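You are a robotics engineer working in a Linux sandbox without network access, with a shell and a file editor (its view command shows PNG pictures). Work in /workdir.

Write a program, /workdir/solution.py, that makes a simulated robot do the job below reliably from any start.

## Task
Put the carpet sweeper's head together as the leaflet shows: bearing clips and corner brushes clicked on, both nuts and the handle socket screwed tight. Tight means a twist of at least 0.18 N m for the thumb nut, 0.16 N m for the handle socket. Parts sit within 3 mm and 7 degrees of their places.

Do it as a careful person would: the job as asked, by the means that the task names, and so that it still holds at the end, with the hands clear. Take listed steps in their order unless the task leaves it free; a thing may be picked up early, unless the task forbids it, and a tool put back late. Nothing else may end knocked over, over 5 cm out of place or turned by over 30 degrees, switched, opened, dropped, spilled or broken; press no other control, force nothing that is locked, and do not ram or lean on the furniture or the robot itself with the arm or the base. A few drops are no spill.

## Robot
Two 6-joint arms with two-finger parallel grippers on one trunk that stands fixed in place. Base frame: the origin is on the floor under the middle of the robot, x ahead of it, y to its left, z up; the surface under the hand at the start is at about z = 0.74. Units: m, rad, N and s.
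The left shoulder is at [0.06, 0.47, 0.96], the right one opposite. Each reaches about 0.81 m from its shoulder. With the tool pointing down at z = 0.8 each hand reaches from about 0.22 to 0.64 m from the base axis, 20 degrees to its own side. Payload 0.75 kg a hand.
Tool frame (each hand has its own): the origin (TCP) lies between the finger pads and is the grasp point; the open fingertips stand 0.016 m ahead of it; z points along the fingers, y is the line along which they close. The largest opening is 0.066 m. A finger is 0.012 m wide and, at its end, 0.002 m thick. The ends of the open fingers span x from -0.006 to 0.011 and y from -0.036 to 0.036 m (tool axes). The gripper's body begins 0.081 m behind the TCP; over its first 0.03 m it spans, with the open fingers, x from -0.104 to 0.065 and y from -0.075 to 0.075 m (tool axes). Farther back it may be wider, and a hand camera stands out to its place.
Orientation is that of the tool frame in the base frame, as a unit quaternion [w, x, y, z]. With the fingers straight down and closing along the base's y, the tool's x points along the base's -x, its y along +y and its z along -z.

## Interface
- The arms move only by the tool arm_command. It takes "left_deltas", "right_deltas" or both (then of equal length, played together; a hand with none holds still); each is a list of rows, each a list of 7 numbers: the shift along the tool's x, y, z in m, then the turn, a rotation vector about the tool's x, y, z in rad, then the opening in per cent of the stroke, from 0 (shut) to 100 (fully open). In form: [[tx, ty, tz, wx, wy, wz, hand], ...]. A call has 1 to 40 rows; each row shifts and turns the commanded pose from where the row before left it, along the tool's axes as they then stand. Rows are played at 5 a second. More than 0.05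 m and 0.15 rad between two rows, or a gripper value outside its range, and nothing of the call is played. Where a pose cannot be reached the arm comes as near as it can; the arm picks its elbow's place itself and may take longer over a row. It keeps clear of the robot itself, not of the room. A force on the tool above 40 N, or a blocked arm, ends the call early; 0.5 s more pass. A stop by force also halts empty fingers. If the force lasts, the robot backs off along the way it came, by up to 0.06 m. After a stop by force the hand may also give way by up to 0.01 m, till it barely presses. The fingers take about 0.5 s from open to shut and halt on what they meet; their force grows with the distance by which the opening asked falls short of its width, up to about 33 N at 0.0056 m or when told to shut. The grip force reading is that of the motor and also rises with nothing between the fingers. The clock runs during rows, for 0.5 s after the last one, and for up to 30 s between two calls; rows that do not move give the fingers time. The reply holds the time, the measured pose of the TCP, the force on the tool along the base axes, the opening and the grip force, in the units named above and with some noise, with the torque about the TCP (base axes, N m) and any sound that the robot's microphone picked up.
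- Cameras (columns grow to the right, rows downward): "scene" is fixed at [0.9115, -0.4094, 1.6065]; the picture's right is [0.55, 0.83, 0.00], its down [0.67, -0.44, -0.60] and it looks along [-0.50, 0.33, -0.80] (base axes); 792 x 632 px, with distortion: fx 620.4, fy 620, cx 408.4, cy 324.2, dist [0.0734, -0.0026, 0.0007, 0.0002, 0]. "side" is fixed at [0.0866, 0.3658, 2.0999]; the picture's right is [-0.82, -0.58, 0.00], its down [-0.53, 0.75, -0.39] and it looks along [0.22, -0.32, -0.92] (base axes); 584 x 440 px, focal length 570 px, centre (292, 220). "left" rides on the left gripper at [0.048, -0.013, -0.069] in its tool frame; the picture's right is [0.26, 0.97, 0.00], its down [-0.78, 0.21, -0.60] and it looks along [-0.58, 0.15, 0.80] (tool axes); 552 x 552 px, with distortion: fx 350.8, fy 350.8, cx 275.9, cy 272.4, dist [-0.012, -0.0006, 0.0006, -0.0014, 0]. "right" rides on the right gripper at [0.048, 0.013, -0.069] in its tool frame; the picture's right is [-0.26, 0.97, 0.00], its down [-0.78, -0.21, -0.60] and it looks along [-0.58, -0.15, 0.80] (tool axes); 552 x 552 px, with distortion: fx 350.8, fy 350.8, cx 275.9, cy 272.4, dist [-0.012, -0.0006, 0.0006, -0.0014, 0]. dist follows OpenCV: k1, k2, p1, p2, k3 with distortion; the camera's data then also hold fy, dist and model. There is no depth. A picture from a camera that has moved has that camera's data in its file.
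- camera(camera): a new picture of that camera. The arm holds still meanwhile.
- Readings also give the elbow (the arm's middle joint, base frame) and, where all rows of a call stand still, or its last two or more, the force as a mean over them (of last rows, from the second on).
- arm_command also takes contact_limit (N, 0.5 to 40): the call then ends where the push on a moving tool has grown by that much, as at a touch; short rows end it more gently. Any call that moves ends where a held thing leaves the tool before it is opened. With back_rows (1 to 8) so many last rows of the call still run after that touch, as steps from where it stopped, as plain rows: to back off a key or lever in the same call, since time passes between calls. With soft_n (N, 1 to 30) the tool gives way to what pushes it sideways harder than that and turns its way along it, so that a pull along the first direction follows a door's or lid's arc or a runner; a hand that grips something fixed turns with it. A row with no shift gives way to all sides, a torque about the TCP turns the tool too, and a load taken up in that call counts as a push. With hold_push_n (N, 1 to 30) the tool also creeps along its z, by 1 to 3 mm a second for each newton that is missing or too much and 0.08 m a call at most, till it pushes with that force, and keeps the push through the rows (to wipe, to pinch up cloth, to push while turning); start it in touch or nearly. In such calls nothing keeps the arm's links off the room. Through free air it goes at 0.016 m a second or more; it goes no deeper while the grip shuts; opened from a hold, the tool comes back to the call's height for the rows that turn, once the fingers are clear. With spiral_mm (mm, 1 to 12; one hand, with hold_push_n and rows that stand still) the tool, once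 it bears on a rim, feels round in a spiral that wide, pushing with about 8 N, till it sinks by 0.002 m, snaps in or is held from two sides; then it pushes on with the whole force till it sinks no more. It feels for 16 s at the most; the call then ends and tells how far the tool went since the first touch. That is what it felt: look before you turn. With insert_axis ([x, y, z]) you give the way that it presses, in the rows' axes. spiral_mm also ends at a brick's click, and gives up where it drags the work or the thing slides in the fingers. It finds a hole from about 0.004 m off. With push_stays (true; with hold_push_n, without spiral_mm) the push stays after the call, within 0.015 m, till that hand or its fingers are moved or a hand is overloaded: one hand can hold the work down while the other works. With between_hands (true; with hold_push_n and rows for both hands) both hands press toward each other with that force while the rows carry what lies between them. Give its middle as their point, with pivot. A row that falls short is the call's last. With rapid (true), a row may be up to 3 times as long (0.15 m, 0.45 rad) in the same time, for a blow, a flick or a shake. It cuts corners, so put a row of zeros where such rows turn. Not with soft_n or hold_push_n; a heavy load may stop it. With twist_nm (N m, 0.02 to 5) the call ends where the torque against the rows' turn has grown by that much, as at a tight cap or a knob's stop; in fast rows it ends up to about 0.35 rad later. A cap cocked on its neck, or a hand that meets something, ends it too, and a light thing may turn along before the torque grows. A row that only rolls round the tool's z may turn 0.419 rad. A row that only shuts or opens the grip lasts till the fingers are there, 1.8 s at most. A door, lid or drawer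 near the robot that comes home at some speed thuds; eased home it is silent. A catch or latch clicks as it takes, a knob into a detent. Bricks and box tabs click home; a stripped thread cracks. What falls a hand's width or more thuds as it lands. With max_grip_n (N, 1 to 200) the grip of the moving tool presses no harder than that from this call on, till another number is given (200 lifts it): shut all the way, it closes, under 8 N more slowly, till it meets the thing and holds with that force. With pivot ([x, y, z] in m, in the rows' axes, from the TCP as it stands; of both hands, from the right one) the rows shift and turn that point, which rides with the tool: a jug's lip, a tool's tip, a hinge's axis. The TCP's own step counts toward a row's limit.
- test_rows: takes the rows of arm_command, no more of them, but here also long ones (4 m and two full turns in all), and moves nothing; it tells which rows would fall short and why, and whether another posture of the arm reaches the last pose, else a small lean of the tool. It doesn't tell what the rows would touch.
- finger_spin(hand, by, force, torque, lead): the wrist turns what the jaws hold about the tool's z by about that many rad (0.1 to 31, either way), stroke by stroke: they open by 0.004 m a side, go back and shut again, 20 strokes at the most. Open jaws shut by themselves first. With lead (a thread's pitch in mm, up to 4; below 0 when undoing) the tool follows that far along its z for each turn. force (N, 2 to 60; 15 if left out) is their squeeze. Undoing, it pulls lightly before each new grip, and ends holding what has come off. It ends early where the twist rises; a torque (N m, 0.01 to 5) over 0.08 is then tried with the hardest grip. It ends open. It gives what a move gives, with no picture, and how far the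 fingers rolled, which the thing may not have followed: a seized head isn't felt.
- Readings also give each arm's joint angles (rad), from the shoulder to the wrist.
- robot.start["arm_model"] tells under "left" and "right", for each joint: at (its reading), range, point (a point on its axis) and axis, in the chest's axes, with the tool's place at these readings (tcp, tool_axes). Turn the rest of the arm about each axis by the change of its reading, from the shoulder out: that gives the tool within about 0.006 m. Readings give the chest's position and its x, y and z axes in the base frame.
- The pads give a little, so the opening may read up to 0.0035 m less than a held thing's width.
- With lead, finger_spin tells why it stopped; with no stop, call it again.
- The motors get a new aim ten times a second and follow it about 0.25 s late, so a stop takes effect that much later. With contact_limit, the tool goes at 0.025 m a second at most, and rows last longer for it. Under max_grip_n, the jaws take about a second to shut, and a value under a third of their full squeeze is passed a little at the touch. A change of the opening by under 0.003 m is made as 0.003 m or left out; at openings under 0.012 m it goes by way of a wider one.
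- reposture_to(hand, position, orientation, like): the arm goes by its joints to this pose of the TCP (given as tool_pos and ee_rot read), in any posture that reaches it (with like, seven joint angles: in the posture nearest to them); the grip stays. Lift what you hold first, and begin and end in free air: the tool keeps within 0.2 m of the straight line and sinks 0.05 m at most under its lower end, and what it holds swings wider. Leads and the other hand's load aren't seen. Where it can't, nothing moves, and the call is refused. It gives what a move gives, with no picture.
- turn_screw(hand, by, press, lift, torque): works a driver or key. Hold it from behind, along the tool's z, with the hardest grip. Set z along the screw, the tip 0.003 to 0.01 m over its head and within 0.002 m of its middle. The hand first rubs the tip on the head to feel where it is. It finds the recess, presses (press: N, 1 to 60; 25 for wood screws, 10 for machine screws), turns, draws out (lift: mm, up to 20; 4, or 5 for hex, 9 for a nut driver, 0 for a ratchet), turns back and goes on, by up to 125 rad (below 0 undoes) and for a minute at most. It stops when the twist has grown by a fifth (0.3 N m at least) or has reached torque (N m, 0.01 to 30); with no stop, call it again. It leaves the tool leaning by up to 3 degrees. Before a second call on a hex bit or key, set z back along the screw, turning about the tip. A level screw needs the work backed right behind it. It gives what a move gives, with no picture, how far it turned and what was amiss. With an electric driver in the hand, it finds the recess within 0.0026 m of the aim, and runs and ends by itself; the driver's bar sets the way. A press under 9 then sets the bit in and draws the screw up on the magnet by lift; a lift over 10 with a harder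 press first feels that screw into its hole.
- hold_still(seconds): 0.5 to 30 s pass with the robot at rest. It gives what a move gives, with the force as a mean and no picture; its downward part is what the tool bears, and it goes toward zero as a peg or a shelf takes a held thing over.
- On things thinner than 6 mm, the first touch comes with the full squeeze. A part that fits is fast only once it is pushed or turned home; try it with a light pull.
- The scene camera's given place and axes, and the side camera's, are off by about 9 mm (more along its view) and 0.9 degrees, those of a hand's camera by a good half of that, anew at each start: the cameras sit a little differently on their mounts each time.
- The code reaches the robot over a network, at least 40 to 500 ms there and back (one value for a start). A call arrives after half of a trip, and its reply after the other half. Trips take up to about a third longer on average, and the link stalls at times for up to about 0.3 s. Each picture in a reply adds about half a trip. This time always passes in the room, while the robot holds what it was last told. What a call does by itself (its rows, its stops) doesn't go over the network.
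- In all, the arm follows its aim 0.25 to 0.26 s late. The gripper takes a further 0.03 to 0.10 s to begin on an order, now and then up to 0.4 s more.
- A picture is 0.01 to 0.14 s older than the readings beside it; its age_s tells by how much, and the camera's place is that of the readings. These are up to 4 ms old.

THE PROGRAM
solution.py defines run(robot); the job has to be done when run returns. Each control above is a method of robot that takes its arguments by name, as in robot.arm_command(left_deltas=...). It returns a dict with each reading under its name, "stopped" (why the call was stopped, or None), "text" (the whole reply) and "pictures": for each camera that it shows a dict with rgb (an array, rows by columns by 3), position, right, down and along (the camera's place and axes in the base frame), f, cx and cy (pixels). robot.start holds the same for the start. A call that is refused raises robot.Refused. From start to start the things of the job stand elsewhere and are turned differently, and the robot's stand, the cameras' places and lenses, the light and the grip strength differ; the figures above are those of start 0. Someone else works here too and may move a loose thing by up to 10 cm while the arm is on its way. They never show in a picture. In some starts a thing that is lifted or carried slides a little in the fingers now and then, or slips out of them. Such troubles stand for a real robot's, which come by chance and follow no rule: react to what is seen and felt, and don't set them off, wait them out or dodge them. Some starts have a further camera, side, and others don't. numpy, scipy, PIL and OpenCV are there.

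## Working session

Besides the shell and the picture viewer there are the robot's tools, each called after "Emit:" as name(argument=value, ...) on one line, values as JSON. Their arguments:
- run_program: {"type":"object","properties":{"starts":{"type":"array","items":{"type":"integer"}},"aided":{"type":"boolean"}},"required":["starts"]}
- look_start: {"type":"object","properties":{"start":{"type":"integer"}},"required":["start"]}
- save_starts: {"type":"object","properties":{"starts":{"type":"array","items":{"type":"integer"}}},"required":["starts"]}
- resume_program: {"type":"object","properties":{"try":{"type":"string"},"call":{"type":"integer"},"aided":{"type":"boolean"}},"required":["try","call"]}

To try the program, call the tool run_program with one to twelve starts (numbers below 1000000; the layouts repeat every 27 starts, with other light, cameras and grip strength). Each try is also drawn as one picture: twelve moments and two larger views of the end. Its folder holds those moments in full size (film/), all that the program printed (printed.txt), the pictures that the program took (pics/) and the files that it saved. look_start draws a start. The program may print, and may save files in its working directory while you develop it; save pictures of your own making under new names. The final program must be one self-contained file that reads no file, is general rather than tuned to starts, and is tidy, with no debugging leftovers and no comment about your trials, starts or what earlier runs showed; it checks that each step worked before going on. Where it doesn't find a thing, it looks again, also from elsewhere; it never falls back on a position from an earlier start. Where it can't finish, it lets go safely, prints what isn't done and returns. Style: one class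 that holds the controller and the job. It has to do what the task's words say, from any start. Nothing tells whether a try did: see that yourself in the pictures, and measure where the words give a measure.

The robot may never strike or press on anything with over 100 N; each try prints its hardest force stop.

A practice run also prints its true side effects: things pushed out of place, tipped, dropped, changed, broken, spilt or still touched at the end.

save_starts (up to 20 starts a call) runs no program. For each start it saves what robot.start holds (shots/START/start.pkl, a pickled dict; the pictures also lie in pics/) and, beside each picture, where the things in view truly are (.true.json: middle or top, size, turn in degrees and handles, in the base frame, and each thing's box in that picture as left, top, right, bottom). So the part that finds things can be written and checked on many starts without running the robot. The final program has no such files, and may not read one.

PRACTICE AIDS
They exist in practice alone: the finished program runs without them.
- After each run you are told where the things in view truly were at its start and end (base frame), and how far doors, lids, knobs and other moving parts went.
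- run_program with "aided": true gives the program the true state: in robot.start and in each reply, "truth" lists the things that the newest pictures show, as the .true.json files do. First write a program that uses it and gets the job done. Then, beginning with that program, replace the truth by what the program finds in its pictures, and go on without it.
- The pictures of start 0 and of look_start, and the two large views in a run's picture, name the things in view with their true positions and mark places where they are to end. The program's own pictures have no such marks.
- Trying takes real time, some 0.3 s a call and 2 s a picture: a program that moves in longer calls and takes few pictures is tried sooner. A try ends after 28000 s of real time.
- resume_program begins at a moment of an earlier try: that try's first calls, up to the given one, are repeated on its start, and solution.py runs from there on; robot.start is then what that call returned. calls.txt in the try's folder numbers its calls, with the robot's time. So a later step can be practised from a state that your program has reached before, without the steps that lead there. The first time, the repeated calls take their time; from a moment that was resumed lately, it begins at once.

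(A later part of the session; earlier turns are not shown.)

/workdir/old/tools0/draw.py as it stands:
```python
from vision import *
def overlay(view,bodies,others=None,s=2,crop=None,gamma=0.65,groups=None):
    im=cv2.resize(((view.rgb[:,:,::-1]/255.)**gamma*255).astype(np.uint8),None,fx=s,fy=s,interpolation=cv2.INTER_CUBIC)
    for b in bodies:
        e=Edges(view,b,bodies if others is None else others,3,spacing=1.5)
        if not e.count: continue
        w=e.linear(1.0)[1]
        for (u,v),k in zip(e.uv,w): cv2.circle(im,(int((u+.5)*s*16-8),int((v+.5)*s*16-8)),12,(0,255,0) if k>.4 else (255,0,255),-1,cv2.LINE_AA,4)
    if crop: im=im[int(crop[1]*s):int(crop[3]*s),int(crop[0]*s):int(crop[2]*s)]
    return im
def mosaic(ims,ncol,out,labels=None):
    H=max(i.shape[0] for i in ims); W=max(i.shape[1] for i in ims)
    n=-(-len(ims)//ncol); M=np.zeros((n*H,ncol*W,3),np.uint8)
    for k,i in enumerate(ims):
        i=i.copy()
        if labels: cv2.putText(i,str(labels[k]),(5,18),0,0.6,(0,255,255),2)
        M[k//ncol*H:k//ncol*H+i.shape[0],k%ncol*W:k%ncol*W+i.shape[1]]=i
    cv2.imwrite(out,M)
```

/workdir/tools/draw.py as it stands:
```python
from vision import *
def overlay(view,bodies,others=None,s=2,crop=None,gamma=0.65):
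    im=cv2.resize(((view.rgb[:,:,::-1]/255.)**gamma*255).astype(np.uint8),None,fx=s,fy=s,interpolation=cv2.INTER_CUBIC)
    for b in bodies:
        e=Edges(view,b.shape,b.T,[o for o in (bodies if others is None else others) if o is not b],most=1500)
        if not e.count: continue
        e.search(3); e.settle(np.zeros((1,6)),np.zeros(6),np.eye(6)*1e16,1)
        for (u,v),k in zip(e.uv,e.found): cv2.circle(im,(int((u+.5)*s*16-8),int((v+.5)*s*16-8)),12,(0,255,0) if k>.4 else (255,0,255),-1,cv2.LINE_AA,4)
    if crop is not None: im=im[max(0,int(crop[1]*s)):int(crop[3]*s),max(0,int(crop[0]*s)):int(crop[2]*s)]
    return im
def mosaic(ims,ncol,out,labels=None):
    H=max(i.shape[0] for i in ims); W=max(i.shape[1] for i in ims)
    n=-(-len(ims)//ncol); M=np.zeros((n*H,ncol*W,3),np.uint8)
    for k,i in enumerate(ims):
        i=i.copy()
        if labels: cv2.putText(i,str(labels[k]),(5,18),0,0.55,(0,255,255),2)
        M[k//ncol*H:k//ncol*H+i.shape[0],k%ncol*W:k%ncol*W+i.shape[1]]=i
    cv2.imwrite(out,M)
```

```bash
cd /workdir; cat src/vision.py src/tracer.py; cat tools/tr.sh tools/build.py
```

```text
import numpy as np
import cv2
from shapes import *

# For each colour: the logarithms of red over green, of blue over green and of the brightness; then their spreads.
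PALETTE = np.array([
    [-0.13, -0.15, 4.55, 0.025, 0.025, 0.30], [0.09, -0.25, 4.95, 0.025, 0.06, 0.30],
    [0.04, -0.08, 3.85, 0.04, 0.06, 0.45], [0.26, -0.47, 4.30, 0.05, 0.11, 0.40],
    [0.28, -1.30, 4.75, 0.05, 0.40, 0.33], [-0.42, 0.26, 4.20, 0.18, 0.11, 0.35],
    [1.00, -0.27, 4.35, 0.27, 0.09, 0.36], [0.04, -0.18, 4.75, 0.05, 0.11, 0.46],
    [0.08, -0.22, 4.90, 0.035, 0.09, 0.45], [0.28, -1.05, 4.60, 0.07, 0.28, 0.50],
    [0.02, -0.09, 4.55, 0.03, 0.05, 0.35], [0.10, -0.25, 4.40, 0.25, 0.35, 0.60],
    [0.04, -0.12, 3.75, 0.05, 0.07, 0.40], [0.10, -0.60, 5.35, 0.09, 0.20, 0.15]], np.float32)


def sample(image, uv):
    flat = uv.reshape(-1, uv.shape[-2], 2).astype(np.float32)
    found = cv2.remap(image, flat, None, cv2.INTER_LINEAR, borderMode=cv2.BORDER_REPLICATE)
    return found.reshape(uv.shape[:-1] + image.shape[2:])


def likeness(hue, colour):
    """Log likelihood of picture values under a colour."""
    centre, width = PALETTE[colour, :3], PALETTE[colour, 3:]
    return -3 * np.log1p((((hue - centre) / width) ** 2).sum(-1) / 3) - np.log(width).sum(-1)


class View:
    """A picture, and the body of the camera that took it."""

    def __init__(self, picture, lens):
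        self.lens, self.placed = lens, False
        self.f = np.array([picture['f'], picture.get('fy', picture['f'])])
        self.c = np.array([picture['cx'], picture['cy']])
        self.dist = np.array(picture.get('dist', [0] * 5), float)
        self.rgb = np.asarray(picture['rgb'])
        self.size = np.array(self.rgb.shape[1::-1])
        self.tone = cv2.GaussianBlur(self.rgb.astype(np.float32), (0, 0), 0.7) + 8
        red, green, blue = cv2.split(self.tone)
        self.hue = np.log(cv2.merge([red / green, blue / green, (red + green + blue) / 3]))
        off, cast = self.hue[::6, ::6].reshape(-1, 3) - PALETTE[MAT, :3], np.zeros(3)
        for width in (0.08, 0.06, 0.04, 0.04):
            w = np.exp(-0.5 * (((off - cast) / [width, width, 0.3]) ** 2).sum(1))
            cast = w @ off / (w.sum() + 30)
        self.hue -= cast.astype(np.float32)

    @property
    def T(self):
        return self.lens.T

    def pixels(self, X):
        """Pixels of points given in the camera's axes."""
        p = X[..., :2] / np.maximum(X[..., 2:], 1e-3)
        x, y = p[..., 0], p[..., 1]
        r2 = np.minimum(x * x + y * y, 4)
        k1, k2, p1, p2 = self.dist[:4]
        bend = np.stack([2 * p1 * x * y + p2 * (r2 + 2 * x * x), p1 * (r2 + 2 * y * y) + 2 * p2 * x * y], -1)
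        return (p * (1 + k1 * r2 + k2 * r2 * r2)[..., None] + bend * (r2 < 4)[..., None]) * self.f + self.c

    def project(self, P):
        return self.pixels(apply(inv(self.T), P))

    def rays(self, uv):
        """Directions through pixels, in the board's axes."""
        X = np.ones((len(uv), 3))
        X[:, :2] = (uv - self.c) / self.f
        for _ in range(2):
            X[:, :2] += (uv - self.pixels(X)) / self.f
        return X @ self.T[:3, :3].T

    def grid(self, step):
        return np.mgrid[step // 2:self.size[1]:step, step // 2:self.size[0]:step][::-1].reshape(2, -1).T.astype(float)

    def shows(self, uv):
        return np.all((uv > 3) & (uv < self.size - 4), axis=-1)

    def cast(self, bodies, rays, shrink=0.0):
        """Depth and colour of what each ray meets first."""
        depth, colour, eye = np.full(len(rays), np.inf), np.full(len(rays), ANY), self.T[:3, 3]
        for body in bodies:
            T = body.T
            d, c = body.shape.cast((eye - T[:3, 3]) @ T[:3, :3], rays @ T[:3, :3], shrink)
            nearer = d < depth
            depth[nearer], colour[nearer] = d[nearer], c[nearer]
        return depth, colour

    def seams(self, T):
        """How clearly the two fine seams of the socket show where they would if it lay at T."""
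        eye = apply(inv(T), self.T[:3, 3])
        turn, z = np.meshgrid(math.atan2(eye[1], eye[0]) + np.linspace(-0.7, 0.7, 15), np.add.outer([-24.3, 20.2], np.arange(-10, 11) / 4))
        points = np.stack([12.2 * np.cos(turn), 12.2 * np.sin(turn), z], -1) / 1000
        grey = sample(self.hue[..., 2], self.project(apply(T, points))).mean(1).reshape(2, -1)
        return np.clip((np.minimum(grey[:, :-8], grey[:, 8:]) - grey[:, 4:-4]).max(1), 0, 0.1).sum()

    def fit(self, body, others, doubt):
        """Lays a body's edges on the picture's: the step there, the doubt left and the share of edges found."""
        edges = Edges(self, body.shape, body.T, others)
        if edges.count < 12:
            return np.zeros(6), doubt, None
        swing = np.sqrt(np.percentile(((edges.slope @ doubt) * edges.slope).sum(1), 85))
        reach, firm, step = int(np.clip(2.5 * swing + 2, 3, 26)), np.linalg.inv(doubt), np.zeros(6)
        starts = np.random.default_rng(0).multivariate_normal(step, doubt, 2 * reach - 5) * (np.arange(2 * reach - 5) > 0)[:, None]
        for reach in (reach, 3):
            if step.any():
                edges = Edges(self, body.shape, body.T @ step_of(step), others)
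                if edges.count < 12:
                    return np.zeros(6), doubt, None
            edges.search(reach)
            change, left, support = edges.settle(starts, step, firm, max(reach / 5, 1.2))
            step, starts = gap(body.T, body.T @ step_of(step) @ step_of(change)), np.zeros((1, 6))
        return step, left, support


class Edges:
    """The edge points of a shape that a view should show, and the picture's edges near each."""

    def __init__(self, view, shape, T, others, most=450):
        M = inv(view.T) @ T
        k = shape.outline(inv(M)[:3, 3])
        X = apply(M, shape.point[k])
        uv = view.pixels(X)
        along = (view.pixels(X + 0.1 * shape.tangent[k] @ M[:3, :3].T) - uv) * 10
        share = np.minimum(np.linalg.norm(along, axis=1) / 2.5, 1) * (X[:, 2] > 0.015) * view.shows(uv)
        i = np.flatnonzero(np.arange(len(k)) * 0.618034 % 1 < share * min(1, 2 * most / (share.sum() + 1)))
        scene = [Body('', T, shape=shape), *others]
        i = i[view.cast(scene, X[i] @ view.T[:3, :3].T, 1.5e-4)[0] > 1 - 6e-4 / X[i, 2]]
        self.view, self.scene, self.count = view, scene, len(i)
        X = self.X = X[i]
        self.uv, self.along = uv[i], unit(along[i])
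        self.normal = self.along[:, ::-1] * [1, -1]
        g = self.normal * view.f / X[:, 2:]
        g = np.column_stack([g, -(g * X[:, :2]).sum(1) / X[:, 2]]) @ M[:3, :3]
        self.slope = np.hstack([g, np.cross(shape.point[k[i]], g)])

    def search(self, reach):
        """Finds the best edges of the picture within so many pixels of each point."""
        steps = np.arange(-reach - 2, reach + 3)
        line = self.uv[:, None] + steps[:, None] * self.normal[:, None]
        tones = [sample(self.view.tone, line + s * self.along[:, None]) for s in (-1.5, 0, 1.5)]
        tone = sum(tones) / 3
        rise = np.linalg.norm(tone[:, 2:] - tone[:, :-2], axis=2)
        before, here, after = rise[:, :-2], rise[:, 1:-1], rise[:, 2:]
        cross = np.linalg.norm(tones[2] - tones[0], axis=2)[:, 2:-2]
        strength = np.maximum((here - 0.7 * cross) / (tone[:, 2:-2].mean(2) + 14) - 0.03, 0)
        strength *= (here >= before) * (here > after) * self.view.shows(line[:, 2:-2]) / (strength + 0.15)
        strength *= self._sense(sample(self.view.hue, line))
        offset = steps[2:-2] + 0.5 * (after - before) / np.maximum(2 * here - before - after, 1e-6)
        best = np.argsort(-strength, axis=1)[:, :2 + reach // 3]
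        self.strength = np.take_along_axis(strength, best, 1)
        self.offset = np.clip(np.take_along_axis(offset, best, 1), -reach - 1, reach + 1)

    def sides(self):
        """The colours that should lie behind and ahead of each point."""
        rays = self.view.rays(np.vstack([self.uv + s * self.normal for s in (-1.5, 1.5)]))
        return self.view.cast(self.scene, rays)[1].reshape(2, -1)

    def _sense(self, hue):
        """How well the change of colour along each line suits the two sides of the edge."""
        a, b = self.sides()
        change = PALETTE[b, :3] - PALETTE[a, :3]
        weight = change / (PALETTE[a, 3:] ** 2 + PALETTE[b, 3:] ** 2)
        full = (weight * change).sum(1)[:, None]
        share = ((hue[:, 4:] - hue[:, :-4]) * weight[:, None]).sum(2) / (full + 1e-6)
        return np.where((full > 5) & (np.maximum(a, b) < ANY)[:, None], np.clip(0.2 + 2 * share, 0.05, 1), 1)

    def settle(self, starts, behind, firm, blur):
        """Slides the shape from each start to the nearest edges, and gives the best outcome."""
        for sigma in np.geomspace(blur, 0.9, 7):
            miss = (starts @ self.slope.T)[..., None] - self.offset
            w = self.strength * np.exp(-0.5 * (miss / sigma) ** 2)
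            total = w.sum(2)
            scale = 1 / (total + 0.12) / (4 * sigma ** 2)
            H = firm + (self.slope.T * (total * scale)[:, None]) @ self.slope
            pull = ((w * miss).sum(2) * scale) @ self.slope + (starts + behind) @ firm
            starts = starts - np.linalg.solve(H, pull[..., None])[..., 0]
        best = np.argmax(np.log(total + 0.12).sum(1) / 4 - (((starts + behind) @ firm) * (starts + behind)).sum(1) / 2)
        self.found = total[best] / (total[best] + 0.12)
        return starts[best], np.linalg.inv(H[best]), self.found.mean()
"""Development only: traces the job, saves snapshots and checkpoints."""
import pickle, os, time, traceback, io, functools
from work import *
np.set_printoptions(precision=1,suppress=True,linewidth=200)
NAMES={id(s):k for k,s in SHAPES.items()}
class P(pickle.Pickler):
    def persistent_id(s,o):
        if isinstance(o,Shape): return ('s',NAMES[id(o)])
        if isinstance(o,Link): return ('r',0)
class U(pickle.Unpickler):
    def find_class(s,m,n):
        return super().find_class(m,n)
    def persistent_load(s,p): return SHAPES[p[1]] if p[0]=='s' else None
def dump(o,f): P(open(f,'wb')).dump(o)
def load(f): return U(open(f,'rb')).load()
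G=dict(n=0,t=0,depth=0,out=None,snap=True,truth={},job=None)
def say(*a):
    if G['out']: print(f"{G['n']:4d} {G['t']:5.0f} "+' '*G['depth'],*a,file=G['out'],flush=True)
STD=('stops so far','time','left_','right_','chest','left joints','right joints')
class Link:
    def __init__(s,robot): s.robot=robot; s.start=robot.start; s.Refused=robot.Refused
    def __getattr__(s,name):
        def call(**kw):
            if time.time()>G.get('end',1e99): raise KeyboardInterrupt('real time')
            r=getattr(s.robot,name)(**kw); G['n']+=1; G['t']=r.get('time',G['t'])
            G['truth']=r.pop('truth',None) or G['truth']
            if name=='camera': G['pic']=r
            else:
                r.pop('pictures',None)
                if G['job'] and name=='arm_command' and not r['stopped']: pickle.dump([(h,G['job'].aim[h].copy(),{k[len(h)+1:]:v for k,v in r.items() if k.startswith(h)}) for h in HANDS if h+'_deltas' in kw],open('mech.pkl','ab'))
                ex=[l for l in r['text'].split('\n') if not l.startswith(STD)]
                if ex: say('!!',name,' | '.join(ex)[:420].replace('; the commanded pose is now the measured one',''),*[(r[h+'_moment'],r[h+'_width']) for h in HANDS if h+'_deltas' in kw and 'twist_nm' in kw])
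                if name=='finger_spin': say('spin',{k:kw[k] for k in kw if k!='hand'},*[np.array(r[kw['hand']+k]).round(n).tolist() for k,n in (('_tool_pos',4),('_force',0),('_moment',2),('_width',4),('_joint angles',2))],r['stopped'])
            return r
        return call
def mm(T): return (T[:3,3]*1e3).round(1)
def deg(R): return np.degrees(rotvec(R[:3,:3])).round(1)
def tilt(T): return round(math.degrees(math.acos(min(1,abs(T[2,2])))))
def seat_error(j,p):
    k=KINDS[p.kind]; M=inv(j.frame.T)@p.T
    S=min((S@t for S in k.seats for t in k.turns),key=lambda S:math.dist(S[:3,3],M[:3,3])*50+np.linalg.norm(gap(S,M)[3:]))
    return f'{(M[:3,3]-S[:3,3])*1e3} {deg(M[:3,:3]@S[:3,:3].T)}'
def brief(a):
    if isinstance(a,Part): return a.kind if not a.known else f'{a.kind}@{mm(a.T).round()}t{tilt(a.T)}'
    if isinstance(a,Move): return f'{a.hand[0]}>{mm(a.goal).round()}'+('SEAT' if a.seat is not None else '')
    if isinstance(a,np.ndarray): return str(mm(a).round() if a.shape==(4,4) else (a*1e3).round())
    if isinstance(a,float): return f'{a:.4f}'
    return '' if callable(a) or isinstance(a,(View,Body)) else str(a)
def traced(name,before=True,after=None):
    f=getattr(Job,name)
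    def g(s,*a,**k):
        if before: say(name,*map(brief,a))
        G['depth']+=before; t=time.process_time()
        try: r=f(s,*a,**k)
        except Trouble as e:
            if not getattr(e,'told',0):
                say('TROUBLE',e); e.told=1; G['setbacks']=G.get('setbacks',99)-1
                if G['setbacks']<0: raise KeyboardInterrupt('too many')
            raise
        finally: G['depth']-=before
        if after: after(s,r,time.process_time()-t,*a)
        return r
    setattr(Job,name,g)
def seen(s,v,t,hand):
    p=s.load(hand) or getattr(s,'focus',None); txt=''
    if p is not None and p.known:
        txt=f'{p.kind} s{p.support or 0:.2f} '
        near=min(math.dist(S[:2,3],p.T[:2,3]) for S in KINDS[p.kind].seats)<.012
        txt+='err '+seat_error(s,p) if near else f'{mm(p.T)} t{tilt(p.T)}'
        if p.parent in s.arm.values(): txt+=f' in hand {mm(p.local)}'
    low=[f'{q.kind}:{q.support:.2f}' for q in s.parts if q.known and q.support is not None and q.support<.45 and q is not p]
    say('see',hand[0],f"b{G.get('board') or 0:.2f} f{G.get('frame') or 0:.2f}",txt,*low)
def aligned(s,r,t,view,body,*a): G[body.kind]=r
def moved(s,r,t,hand,T,*a):
    say('shift',hand[0],'miss',(s.arm[hand].T[:3,3]-T[:3,3])*1e3,'F',np.array(s.reply[hand+'_force']).round(),'w%.1f'%(s.reply[hand+'_width']*1e3),seat_error(s,p) if (p:=s.load(hand)) and min(math.dist(S[:2,3],p.T[:2,3]) for S in KINDS[p.kind].seats)<.012 else '')
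def hook():
    for n in ('pick','put','insert','release','clear_way','tidy','install','seek','examine','adopt','screw','thread','withdraw','put_away','touch','fasten','feel'):
        if hasattr(Job,n): traced(n)
    traced('plan',False,lambda s,m,t,p,*a:(say('plan',brief(p),*([brief(m),'lean',tilt(p.T@m.grip),tilt(m.goal@m.grip),'goal tilt',tilt(m.goal)] if m else ['NONE']),'cpu %.1f'%t)))
    traced('see',False,seen); traced('align',False,aligned); traced('shift',False,moved)
    traced('press',False,lambda s,f,t,h,T,F:say('pressed',h[0],F,'felt %.0f'%f)); traced('stroke',False,lambda s,f,t,p,firm:say('stroke','FIRM'*firm,f,seat_error(s,p),'s%.2f'%(p.support or 0),[(x['centre'],x['yaw']) for x in G['truth'] if 'nut' in x['name']]))
    traced('wrench',False,lambda s,f,t,h,p:say('twist %.2f'%f,s.reply[h+'_width']))
    traced('roll',False,lambda s,f,t,h,a,*r:a>WOUND and say('roll',f,s.reply[h+'_force'],s.reply[h+'_moment'],'q6 %.2f'%s.arm[h].q[5],'w',s.reply[h+'_width'],s.reply[h+'_gripper_force']))
    traced('grip',False,lambda s,w,t,h,o:say('grip',h[0],'%.1f -> %.1f'%(o*1e3,w*1e3)))
    traced('choose',False,lambda s,c,t,*a:G.update(chosen=c))
    traced('stock',False,lambda s,c,t,v,pool,lost,*a:say('stock cpu %.1f'%t,*[f'{p.kind}{mm(b.T).round()}:{g:.2f}' for p,(g,b) in s.choose(pool,lost).items()]))
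    pic=Job.picture
    def picture(s,hand):
        v=pic(s,hand)
        if G['snap'] and G['out']: dump((s,hand,G['pic'],G['truth']),f"snap/{G['n']}.pkl")
        return v
    Job.picture=picture
def session(robot,resume=None,until=99,extra=None,snap=True,skip=(),minutes=45,setbacks=4):
    G['end']=time.time()+60*minutes; G['setbacks']=setbacks
    hook(); G['out']=open('trace.txt','w'); G['snap']=snap; os.makedirs('snap',exist_ok=True); link=Link(robot); first=0
    if resume:
        X=int(os.getcwd().split('start')[-1].split('_')[0]); run,step=resume[X] if isinstance(resume,dict) else resume
        job,first,G['n']=load(f'/workdir/runs/{run:03d}_start{X}/snap/step{step}.pkl'); job.robot=link
    else: job=Job(link)
    G['job']=job
    for p in job.parts: p.clicks=getattr(p,'clicks',0); p.threaded=getattr(p,'threaded',None)
    try:
        for i,(f,*a) in enumerate(job.steps()):
            if first<=i<until and i+1 not in skip:
                assert job.persist(f,*a); dump((job,i+1,G['n']),f'snap/step{i+1}.pkl'); say('== step',i+1,'call',G['n'])
        if extra: extra(job)
        if until>50: job.finish(); say('== finished')
    except BaseException:
        say(' | '.join(l.strip()[-70:] for l in traceback.format_exc().split('\n') if 'tracer' not in l and '^' not in l and 'f(s,*a' not in l)[-600:])
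#!/bin/bash
# tr.sh run_start [from-call] [to-call] : compact trace
r=$(printf "%03d" ${1%_*}); awk -v a=${2:-0} -v b=${3:-99999} '$1>=a && $1<=b' /workdir/runs/${r}_start${1#*_}/trace.txt | grep -v "the hardest at [0-9]* N$" | sed 's/  */ /g; s/\[ /[/g; s/\. / /g; s/\.\]/]/g; s/^ //' | cut -c1-${W:-190}
"""Joins the modules into one file with one class for controller and job."""
import re,sys
ORDER='kin shapes models vision belief detect sight motion plan seek work'.split()
TITLE=dict(kin='Geometry and the arms',shapes='Shapes',models='The sweeper and its board, in mm',vision='Pictures',belief='What is known of all poses',detect='Finding parts',sight='The robot and its job')
PART=dict(sight='Seeing',motion='Moving',plan='Choosing grips and places',seek='Searching',work='The job')
HEAD=open('/workdir/src/head.txt').read()
top,body,init=[],[],[]
for m in ORDER:
    s=open(f'/workdir/src/{m}.py').read()
    s=re.sub(r'^(import|from) .*\n','',s,flags=re.M)
    s=re.sub(r'^ *self\.told = .*\n','',s,flags=re.M)
    if m in PART:
        s,c=re.split(r'^class (?:Sight|Motion|Plan|Seek|Job)\b.*\n',s,flags=re.M)
        i=re.match(r'    def __init__.*\n((?:        .*\n)+)\n',c)
        if i: init.append(i[1].replace('        super().__init__(robot)\n','')); c=c[i.end():]
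        body.append(f'    # {PART[m]}\n\n'+c.strip('\n'))
    if m=='kin': s=re.sub(r'\n\n(?=def |UPPER)','\n\n\n',s)
    if s.strip(): top.append((f'# ---- {TITLE[m]}\n\n' if m in TITLE else '')+s.strip('\n'))
cls='class Job:\n    """The controller of the two arms, and the job."""\n\n    def __init__(self, robot):\n'+''.join(init)+'\n'+'\n\n'.join(body)
open(sys.argv[1] if len(sys.argv)>1 else '/workdir/solution.py','w').write(HEAD+'\n\n'+'\n\n\n'.join(top+[cls,'def run(robot):\n    Job(robot).run()'])+'\n')
```

```bash
cd /workdir; W=200 tools/tr.sh 37_126 850 885; python tools/snap.py -c nut 37_126:867,874,880; ls runs/037_start126/snap | tail -30 | tr '\n' ' '
```

```text
850 1410 see r b0.77 f0.00 nut s0.70 [-97.6 -315.3 7.1] t0
851 1413 shift r miss [-1 0.4 -0.7] F [-7 1 3] w42.7 
852 1413 see r b0.82 f0.00 nut s0.70 [-97.6 -315.4 7 ] t0
853 1415 shift r miss [1 -0.5 0.4] F [-3 0 3] w42.7 
854 1415 see r b0.82 f0.00 nut s0.67 [-97.5 -315.4 7 ] t0
855 1416 shift r miss [1.2 0.2 -0.1] F [0 0 2] w42.7 
856 1416 see r b0.82 f0.00 nut s0.66 [-97.5 -315.4 6.9] t0
857 1418 grip r 0.0 -> 24.8
858 1420 shift r miss [-1.6 -0 -1 ] F [-1 -0 -7] w24.8 
858 1420 thread nut@[-99 -315 31]t0 r>[-80 -1 91]SEAT
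861 1425 see r b0.78 f0.00 nut s0.71 err [-0.8 -1.8 21.6] [0.5 -2.2 -1.2] in hand [-0.6 0.1 15.7]
862 1427 shift r miss [-0.8 -0.7 -0.6] F [-9 -6 -1] w24.8 [-0.8 -0.7 14.5] [-0.1 0.1 -1.2]
863 1427 see r b0.75 f0.00 nut s0.73 err [-0.9 -1.2 14.2] [-0.2 0.1 -1.2] in hand [-0.7 0.2 15.8]
864 1429 shift r miss [-0.1 -0.7 -1 ] F [-2 -1 -0] w24.8 [-0.1 -0.7 14.1] [-0.1 0.1 -1.4]
865 1429 see r b0.75 f0.00 nut s0.75 err [-0.1 -0.6 14.1] [-0.1 0.1 -1.4] in hand [-0.7 0.2 15.9]
865 1429 feel right nut@[-80 -1 105]t0 [-80 0 91] 0.0126 0.0010
867 1436 see r b0.75 f0.00 nut s0.72 err [-0.6 -0.1 10.3] [-0 -0 -1.3] in hand [-0.7 0.2 15.8]
867 1436 grip r 0.0 -> 24.8
870 1443 roll True [1.2, 1.2, 0.2] [-0.16, 0.17, 0.05] q6 2.64 w 0.0248 33.0
871 1444 grip r 40.0 -> 39.8
872 1445 shift r miss [-0.3 -0.3 -0.7] F [-1 -0 -6] w39.8 
874 1449 see r b0.79 f0.00 nut:0.16
874 1449 stroke True [-0.6 -0.1 9.5] [-0 0 -1.3] s0.16 [([0.555, -0.204, 0.839], 11.0)]
874 1449 screw nut@[-80 -1 100]t0
874 1449 TROUBLE the nut is not seen on its stud
874 1449 withdraw
876 1453 shift r miss [-0.2 0.1 -0.3] F [-0 -0 -6] w39.8 
877 1454 seek [-237 5 93]
877 1454 install nut [-80 0 91]
877 1454 screw nut@[-80 -1 100]t0
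880 1456 see r b0.78 f0.00 brush:0.29 nut:0.21
880 1456 TROUBLE the nut is off its stud
880 1456 withdraw
882 1459 seek [-80 -1 100]
885 1463 see r b0.80 f0.61 
885 1463 stock cpu 0.3
969.pkl 972.pkl 975.pkl 978.pkl 981.pkl 984.pkl 987.pkl 991.pkl 994.pkl 997.pkl step1.pkl step10.pkl step11.pkl step12.pkl step13.pkl step14.pkl step15.pkl step16.pkl step17.pkl step18.pkl step19.pkl step2.pkl step20.pkl step3.pkl step4.pkl step5.pkl step6.pkl step7.pkl step8.pkl step9.pkl 
```

View /workdir/v/a.png

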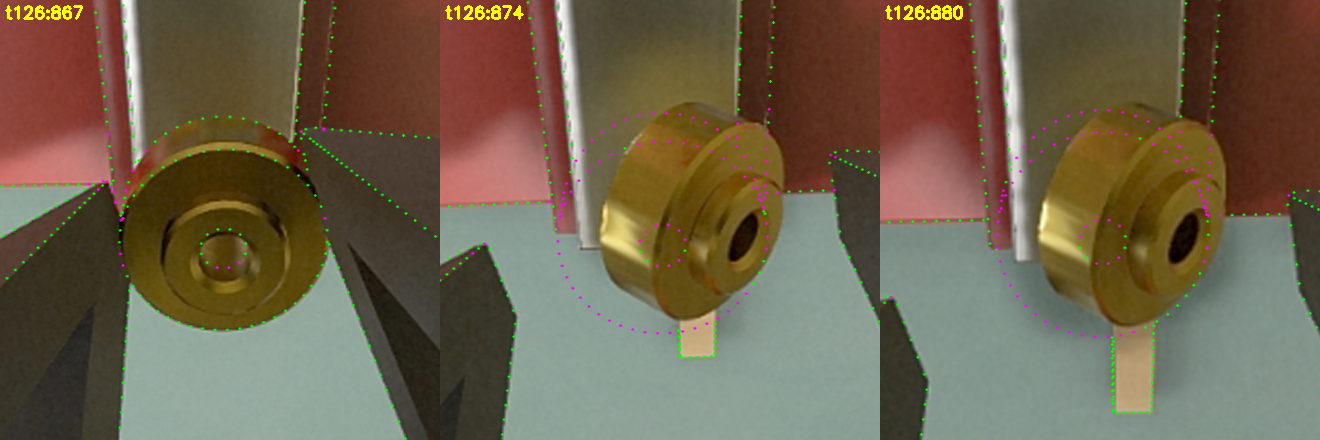

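```bash
cd /workdir; W=200 tools/tr.sh 37_126 | grep -n -i "nut" | grep -v "stroke\|see\|shift" | head -40; W=170 tools/tr.sh 37_126 120 185 | grep -v shift | head -70
```

```text
28:29 50 stock cpu 0.9 nut[-190 56 7]:1.63 comb[-145 160 23]:1.30 nut[-250 20 -0]:1.26 hood[8 315 24]:0.85
30:29 50 examine nut [-190 56 7]
32:33 60 adopt nut [-191 56 8] 
33:33 60 examine nut [-250 20 -0]
35:36 64 adopt nut [-250 20 2] 
118:124 231 plan nut@[-249 20 1]t16 r>[-98 -314 7] lean 2 15 goal tilt 0 cpu 0.4
119:124 231 pick nut@[-249 20 1]t16 r>[-98 -314 7]
129:135 248 put nut@[-250 18 27]t18 r>[-98 -314 7]
136:143 258 stock cpu 0.5 nut[-252 15 0]:1.65
137:143 258 examine nut [-252 15 0]
139:146 263 adopt nut [-250 15 2] 
141:146 263 plan nut@[-250 15 2]t23 r>[-98 -314 7] lean 8 15 goal tilt 0 cpu 0.4
142:146 263 pick nut@[-250 15 2]t23 r>[-98 -314 7]
150:155 281 put nut@[-250 16 25]t15 r>[-98 -314 7]
157:163 290 stock cpu 0.4 nut[-235 -9 0]:1.74
158:163 290 examine nut [-235 -9 0]
160:167 303 adopt nut [-237 -8 7] 
162:167 303 plan nut@[-237 -8 7]t0 r>[-98 -314 7] lean 0 0 goal tilt 0 cpu 0.4
163:167 303 pick nut@[-237 -8 7]t0 r>[-98 -314 7]
171:177 324 put nut@[-236 -12 31]t1 r>[-98 -314 7]
176:183 333 release nut@[-99 -315 6]t0 r>[-98 -314 7]
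727:723 1209 install nut [80 0 91]
728:723 1209 plan nut@[-190 56 7]t0 r>[80 0 91]SEAT lean 0 0 goal tilt 0 cpu 0.2
729:723 1209 pick nut@[-190 56 7]t0 r>[80 0 91]SEAT
739:734 1228 thread nut@[-190 55 30]t0 r>[80 0 91]SEAT
745:741 1238 feel right nut@[80 -0 104]t0 [80 0 91] 0.0126 0.0010
753:750 1258 screw nut@[81 -1 98]t0
829:847 1405 install nut [-80 0 91]
830:847 1405 plan nut@[-101 -317 7]t0 r>[-80 -1 91]SEAT lean 0 0 goal tilt 0 cpu 0.2
831:847 1405 pick nut@[-101 -317 7]t0 r>[-80 -1 91]SEAT
841:858 1420 thread nut@[-99 -315 31]t0 r>[-80 -1 91]SEAT
847:865 1429 feel right nut@[-80 -1 105]t0 [-80 0 91] 0.0126 0.0010
855:874 1449 screw nut@[-80 -1 100]t0
860:877 1454 install nut [-80 0 91]
861:877 1454 screw nut@[-80 -1 100]t0
863:880 1456 TROUBLE the nut is off its stud
914:957 1591 stock cpu 0.3 nut[190 654 -1]:0.83
915:957 1591 examine nut [190 654 -1]
1022:1135 1932 TROUBLE the nut is not to be found
1048:1173 1997 stock cpu 0.3 nut[183 655 5]:0.76
120 225 see r b0.74 f0.00 brush s0.60 [30.6 -170.5 14 ] t0 in hand [4.6 -0.1 15 ]
121 228 release brush@[30 -170 11]t0 r>[30 -170 11]
122 229 grip r 28.0 -> 27.7
124 231 see r b0.76 f0.65 brush s0.68 [29.5 -169.6 11 ] t0
124 231 plan nut@[-249 20 1]t16 r>[-98 -314 7] lean 2 15 goal tilt 0 cpu 0.4
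124 231 pick nut@[-249 20 1]t16 r>[-98 -314 7]
127 238 see r b0.77 f0.72 nut s0.77 [-249.6 19.5 0.9] t16
129 240 see r b0.77 f0.69 nut s0.74 [-249.6 19.4 0.9] t17
131 242 see r b0.75 f0.73 nut s0.71 [-249.6 19.4 0.9] t17
133 244 see r b0.72 f0.76 nut s0.72 [-249.6 19.4 0.9] t18
134 246 grip r 0.0 -> 24.8
135 248 put nut@[-250 18 27]t18 r>[-98 -314 7]
136 251 !! arm_command stopped in row 5 (right hand): the held thing left the tool
137 252 TROUBLE an arm fell short
137 252 withdraw
139 254 grip r 8.0 -> 8.0
140 255 seek [-195 -40 94]
143 258 see r b0.76 f0.75 
143 258 stock cpu 0.5 nut[-252 15 0]:1.65
143 258 examine nut [-252 15 0]
146 263 see r b0.72 f0.72 
146 263 adopt nut [-250 15 2] 
146 263 tidy
146 263 plan nut@[-250 15 2]t23 r>[-98 -314 7] lean 8 15 goal tilt 0 cpu 0.4
146 263 pick nut@[-250 15 2]t23 r>[-98 -314 7]
149 272 see r b0.70 f0.00 nut s0.73 [-250.7 15.4 1.7] t17
151 275 see r b0.70 f0.00 nut s0.76 [-250.7 15.5 1.6] t16
153 277 see r b0.74 f0.00 nut s0.74 [-250.7 15.4 1.8] t15
154 279 grip r 0.0 -> 24.8
155 281 put nut@[-250 16 25]t15 r>[-98 -314 7]
156 283 !! arm_command stopped in row 4 (right hand): the held thing left the tool
157 284 TROUBLE an arm fell short
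157 284 withdraw
159 286 grip r 8.0 -> 8.0
160 287 seek [-237 5 93]
163 290 see r b0.72 f0.75 comb:0.41
163 290 stock cpu 0.4 nut[-235 -9 0]:1.74
163 290 examine nut [-235 -9 0]
167 303 see l b0.70 f0.69 
167 303 adopt nut [-237 -8 7] 
167 303 tidy
167 303 plan nut@[-237 -8 7]t0 r>[-98 -314 7] lean 0 0 goal tilt 0 cpu 0.4
167 303 pick nut@[-237 -8 7]t0 r>[-98 -314 7]
171 315 see r b0.74 f0.68 nut s0.73 [-236.6 -10.4 7 ] t0
173 317 see r b0.73 f0.73 nut s0.72 [-236.6 -10.5 7 ] t0
175 320 see r b0.74 f0.68 nut s0.70 [-236.7 -10.7 6.8] t0
176 321 grip r 0.0 -> 25.0
177 324 put nut@[-236 -12 31]t1 r>[-98 -314 7]
180 328 see r b0.77 f0.75 nut s0.75 [-96.5 -312.3 39.6] t2 in hand [-1.5 0.2 16 ]
182 330 see r b0.75 f0.80 nut s0.75 [-97.5 -313.2 11.9] t1 in hand [-1.5 0.3 16 ]
183 333 release nut@[-99 -315 6]t0 r>[-98 -314 7]
184 334 grip r 30.0 -> 29.9
```

```bash
cd /workdir; python tools/snap.py -c nut -n 5 -s 300 37_126:127,133,143,149,153,163,167,171,175,180,182,850,856,861,865
```

```text
(no output)
```

View /workdir/v/a.png

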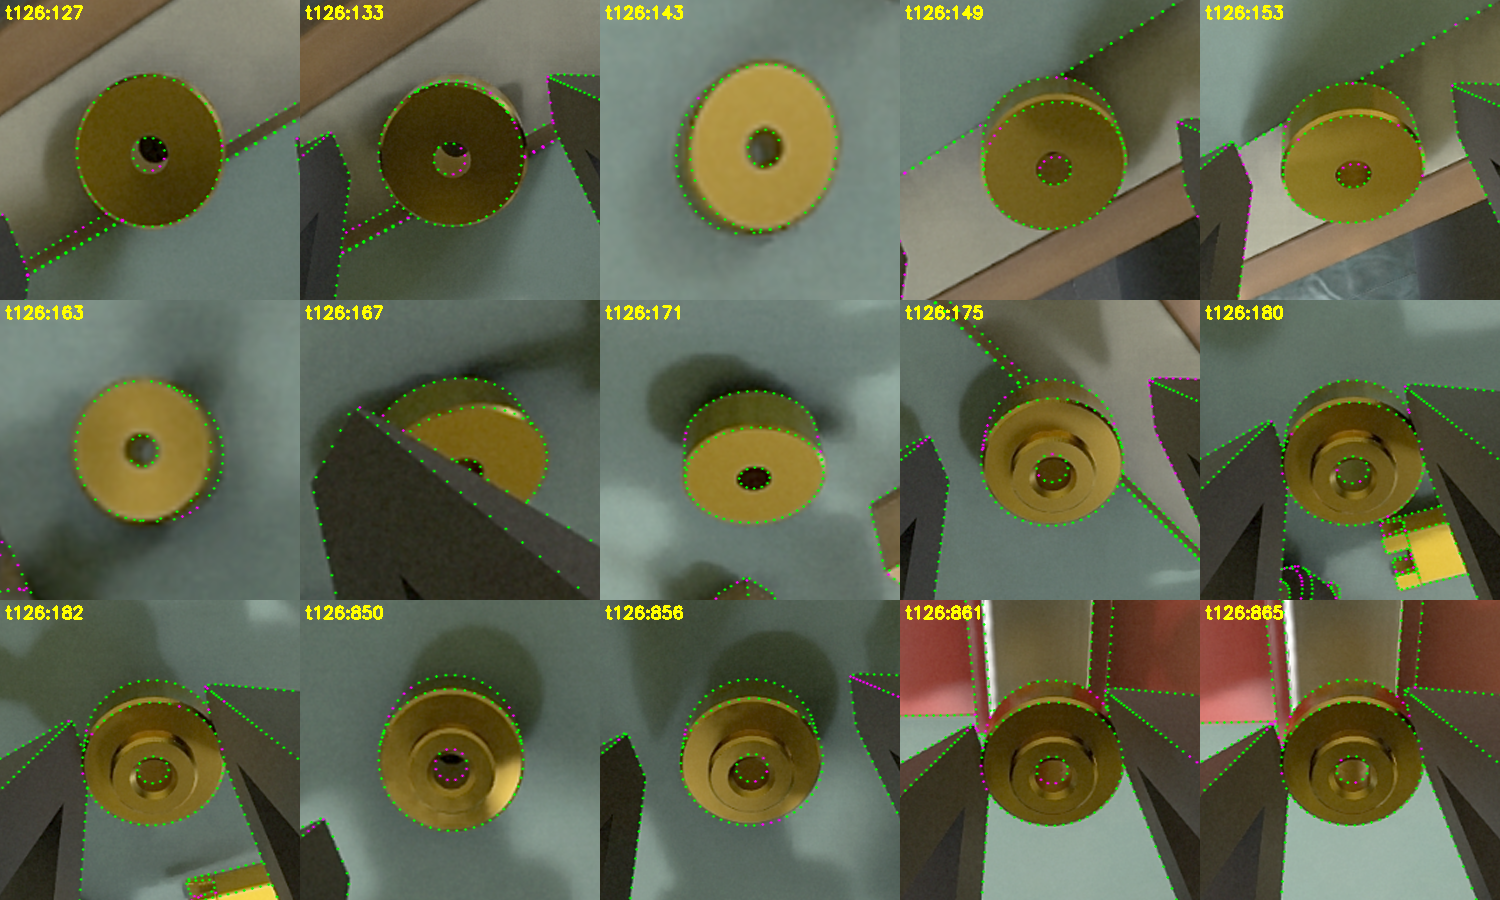

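```bash
cd /workdir; grep -l "left the tool" runs/*/trace.txt | tr '\n' ' '; echo; for f in $(grep -l "left the tool" runs/*/trace.txt); do echo == $f; grep -B3 "left the tool" $f | cut -c1-170; done | head -70; ls runs | wc -l; cat runs/037_start126/printed.txt | head; ls runs/037_start126
```

```text
runs/023_start5/trace.txt runs/023_start7/trace.txt runs/028_start0/trace.txt runs/030_start0/trace.txt runs/033_start101/trace.txt runs/033_start110/trace.txt runs/037_start102/trace.txt runs/037_start126/trace.txt 
== runs/023_start5/trace.txt
 697  1241    grip r 0.0 -> 16.9
 698  1243    shift r miss [-0.2 -1.2 -3.5] F [ 2.  1. -9.] w17.2 [ 0.3 -0.9 20.2] [-0.7  4.2  0.5]
 698  1243   insert brush@[-80. 126.  46.]t4 r>[-80. 127.  26.]SEAT
 699  1248    !! arm_command stopped in row 17 (right hand): the held thing left the tool; the commanded pose is now the measured one
== runs/023_start7/trace.txt
 616  1059    see r b0.00 f0.00 hood s0.75 [-18.7 279.7  24.5] t0
 617  1061    !! arm_command stops so far: 1, the hardest at 42 N
 617  1061    grip r 0.0 -> 33.3
 618  1064    !! arm_command stops so far: 1, the hardest at 42 N | stopped in row 6 (right hand): the held thing left the tool; the commanded pose is now the measured on
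--
 635  1100    see r b0.00 f0.00 hood s0.76 [-20.  278.8  24.5] t0
 636  1102    !! arm_command stops so far: 1, the hardest at 42 N
 636  1102    grip r 0.0 -> 33.3
 637  1104    !! arm_command stops so far: 1, the hardest at 42 N | stopped in row 6 (right hand): the held thing left the tool; the commanded pose is now the measured on
== runs/028_start0/trace.txt
 437   680    EXP aim -1.40 q6 -1.41 [0.1, 0.01, 0.2] [1.0, -10.9, 8.4] 0.0156 33.0 [([0.391, -0.199, 0.839], -56.0)]
 439   681    EXP aim -1.25 q6 -1.26 [0.0, 0.04, 0.05] [-1.4, -13.7, 15.8] 0.0096 33.4 [([0.392, -0.198, 0.84], -56.0)]
 441   683    EXP aim -1.10 q6 -1.11 [0.03, -0.2, 0.22] [-7.6, -17.9, 15.2] 0.0073 32.8 [([0.392, -0.198, 0.84], -55.0)]
 442   685    !! arm_command stopped in row 3 (right hand): the held thing left the tool; the commanded pose is now the measured one
== runs/030_start0/trace.txt
 460   745    shift r miss [0.  0.4 4.8] F [5. 2. 2.] w39.8 
 461   745    see r b0.75 f0.50 
 462   747    grip r 0.0 -> 25.7
 463   756    !! arm_command stopped in row 28 (right hand): the held thing left the tool ([-0.08, 0.26, -0.03], 0.0)
== runs/033_start101/trace.txt
 666  1044    shift r miss [-0.8  0.5  0.3] F [3. 0. 3.] w42.2 
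 667  1044    see r b0.67 f0.00 nut s0.74 [  31.1 -168.8    7.3] t0
 668  1046    grip r 0.0 -> 25.7
 669  1048    !! arm_command stopped in row 6 (right hand): the held thing left the tool
--
 923  1431    grip r 0.0 -> 24.0
 924  1432    shift r miss [ 0.2 -1.1 -0.7] F [-2.  0. -9.] w24.0 
 924  1432   put socket@[-177. -252.   36.]t90 r>[-122. -226.   12.]
 925  1436    !! arm_command stopped in row 9 (right hand): the held thing left the tool
== runs/033_start110/trace.txt
 765  1144    see r b0.74 f0.47 
 766  1146    grip r 0.0 -> 25.9
 769  1149    !! arm_command stopped in row 6 (right hand): the torque grew by the amount asked ([-0.08, 0.27, -0.12], 0.0221)
 770  1150    !! reposture_to stopped (right hand): the held thing left the tool
== runs/037_start102/trace.txt
 759  1288    shift r miss [1.1 0.8 3.3] F [-1. -0. -4.] w40.3 
 760  1288    see r b0.80 f0.72 
 761  1290    grip r 0.0 -> 25.1
 762  1292    !! reposture_to stopped (right hand): the held thing left the tool
== runs/037_start126/trace.txt
 134   246    grip r 0.0 -> 24.8
 135   248    shift r miss [0.1 0.5 1. ] F [ 3.  5. -5.] w24.8 
 135   248   put nut@[-250.   18.   27.]t18 r>[ -98. -314.    7.]
 136   251    !! arm_command stopped in row 5 (right hand): the held thing left the tool
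--
 154   279    grip r 0.0 -> 24.8
 155   281    shift r miss [ 0.4  0.1 -2. ] F [ 1.  0. -7.] w24.8 
 155   281   put nut@[-250.   16.   25.]t15 r>[ -98. -314.    7.]
 156   283    !! arm_command stopped in row 4 (right hand): the held thing left the tool
84
Setback: an arm fell short.
Setback: an arm fell short.
Setback: the nut is not seen on its stud.
Setback: the nut is off its stud.
Setback: the nut is not to be found.
Setback: the nut is not to be found.
Setback: the nut is not to be found.
Setback: the nut is not to be found.
calls.txt
film
film.png
mech.pkl
pics
printed.txt
snap
solution.py
trace.txt
```

```bash
cd /workdir; for s in 104 118 132; do echo == $s; grep -n TROUBLE runs/037_start$s/trace.txt; done; cat src/shapes.py | sed -n 1,133p
```

```text
== 104
264: 284   433    TROUBLE the roller does not go in
774: 775  1109    TROUBLE the brush does not go in
815: 813  1149    TROUBLE the brush does not sit right
== 118
732: 733  1119    TROUBLE the hood was missed
== 132
168: 186   374    TROUBLE the roller does not go in
import itertools
import numpy as np
from scipy.linalg import block_diag
from scipy.spatial import ConvexHull
from kin import *

MAT, TABLE, DARK, WOOD, YELLOW, BLUE, RED, STEEL, CREAM, BRASS, GREY, ANY, BRISTLE, GLARE = range(14)
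BOTH, UP = (-1, 1), np.array([0, 0, 1.0])


def solid(corners, colour, sharp=True):
    """A convex solid, in mm; only a sharp one shows its edges in a picture."""
    return np.array(corners, float) / 1000, colour, sharp


def box(x, y, z, colour, sharp=True):
    return solid(list(itertools.product(x, y, z)), colour, sharp)


def cylinder(axis, span, radius, colour, at=(0, 0), sharp=True):
    """A cylinder along an axis (0, 1 or 2); at holds its two other coordinates."""
    sides = 12 if radius < 5 else 24
    turn = np.arange(sides) * 2 * np.pi / sides
    ring = np.column_stack([np.cos(turn), np.sin(turn)]) * radius * (1 + 3.3 / sides ** 2) + at
    return solid(np.vstack([np.insert(ring, axis, end, axis=1) for end in span]), colour, sharp)


def hull(a, b):
    return np.vstack([a[0], b[0]]), *a[1:]


class Shape:
    """A rigid thing made of convex solids, with points along its edges."""

    def __init__(self, solids, step=0.002):
        planes, edges = [], []
        for i, (corners, _, _) in enumerate(solids):
            hull = ConvexHull(corners)
            planes.append(np.unique(hull.equations.round(6), axis=0))
            normal = hull.equations[:, :3]
            for (f, k), g in np.ndenumerate(hull.neighbors):
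                if f < g and normal[f] @ normal[g] < 0.9999:
                    a, b = corners[np.delete(hull.simplices[f], k)]
                    n = max(1, round(np.linalg.norm(b - a) / step))
                    along = a + (np.arange(n)[:, None] + 0.5) / n * (b - a)
                    edges.append(np.hstack([along, np.tile([*(b - a) / n, *normal[f], *normal[g], i], (n, 1))]))
        self.corners = np.vstack([s[0] for s in solids])
        self.low, self.high = self.corners.min(0), self.corners.max(0)
        self.middle, self.radius = (self.low + self.high) / 2, math.dist(self.low, self.high) / 2
        self.colour = np.array([s[1] for s in solids])
        self.planes = np.vstack(planes).astype(np.float32)
        self.first = np.cumsum([0] + [len(p) for p in planes[:-1]])
        P, tangent, a, b, number = np.hsplit(np.vstack(edges), [3, 6, 9, 12])
        number = number.ravel().astype(int)
        over_a, over_b = (self._filling(P + 2e-4 * unit(d)) for d in (a - b, b - a))
        crease = (a * b).sum(1) < 0.8
        seam = crease & ((over_a < 0) != (over_b < 0)) & (np.maximum(over_a, over_b) == self.colour[number])
        seam &= self._filling(P + 2e-4 * (a + b)) < 0
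        buried = (over_a >= 0) & (over_b >= 0)
        keep = np.array([s[2] for s in solids])[number] & ~seam & ~buried
        self.point, self.tangent, self.crease = P[keep], tangent[keep], crease[keep]
        self.faces = a[keep], b[keep]
        cell = np.unique(np.floor(P[~buried] / 0.003), axis=0, return_index=True)[1]
        self.skin = P[~buried][cell]

    def _outside(self, P):
        """How far each point lies outside of each solid."""
        return np.maximum.reduceat(P.astype(np.float32) @ self.planes[:, :3].T + self.planes[:, 3], self.first, axis=1)

    def _filling(self, P):
        d = self._outside(P)
        return np.where(d.min(1) < 0, self.colour[d.argmin(1)], -1)

    def distance(self, P, most):
        """Least distance of the points from the shape, up to most; negative within it."""
        P = P[np.all((P > self.low - most) & (P < self.high + most), axis=1)]
        return min(most, float(self._outside(P).min())) if len(P) else most

    def resting(self, R, at):
        """Its pose when it lies on a level top at this point, turned by R."""
        return pose(np.subtract(at, [0, 0, (self.corners @ R[2]).min()]), R)

    def outline(self, eye):
        """Which edge points are on a crease or a rim as seen from eye."""
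        a, b = (((eye - self.point) * n).sum(1) > 0 for n in self.faces)
        return np.flatnonzero((a != b) | (self.crease & a))

    def cast(self, eye, rays, shrink=0.0):
        """For each ray, how many of its lengths away it meets the shape, and the colour there."""
        rays = np.where(np.abs(rays) < 1e-9, 1e-9, rays)
        depth, colour = np.full(len(rays), np.inf), np.full(len(rays), ANY)
        a, b = (self.low - eye) / rays, (self.high - eye) / rays
        near = np.flatnonzero(np.maximum(np.minimum(a, b).max(1), 0) < np.maximum(a, b).min(1))
        height = (self.planes @ [*eye, 1] + shrink).astype(np.float32)
        for k in np.array_split(near, -(-len(near) // 1000)) if len(near) else ():
            fall = rays[k].astype(np.float32) @ -self.planes[:, :3].T + np.float32(1e-12)
            t = height / fall
            enter = np.maximum.reduceat(np.where(fall > 0, t, 0), self.first, axis=1)
            leave = np.minimum.reduceat(np.where(fall < 0, t, 1e6), self.first, axis=1)
            enter[(enter >= leave) | (enter <= 0)] = np.inf
            depth[k], colour[k] = enter.min(1), self.colour[enter.argmin(1)]
        return depth, colour


class Body:
    """A thing, a hand or a camera, posed on its parent; without a parent, on the board."""

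    def __init__(self, kind, local, parent=None, shape=None):
        self.kind, self.local, self.parent, self.shape = kind, local, parent, shape

    @property
    def T(self):
        return self.parent.T @ self.local if self.parent else self.local

    def apart(self, other, most):
        """Distance between the shapes of two bodies, up to most."""
        M = inv(other.T) @ self.T
        if other.shape.distance(apply(M, [self.shape.middle]), most + self.shape.radius) >= most + self.shape.radius:
            return most
        return min(other.shape.distance(apply(M, self.shape.skin), most), self.shape.distance(apply(inv(M), other.shape.skin), most))

    def overlaps(self, other):
        """Whether the two bodies can't both be where they are said to be."""
        M = inv(other.T) @ self.T
        return any(np.all(np.abs(apply(N, a.shape.middle) - b.shape.middle) < (b.shape.high - b.shape.low) / 2 + 0.002)
                   for a, b, N in ((self, other, M), (other, self, inv(M))))

    def effect(self):
        """The step of the pose, in its own axes, that a change of each of its unknowns makes."""
        return np.eye(6)

    def correct(self, change):
        self.local = self.local @ step_of(change)
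```

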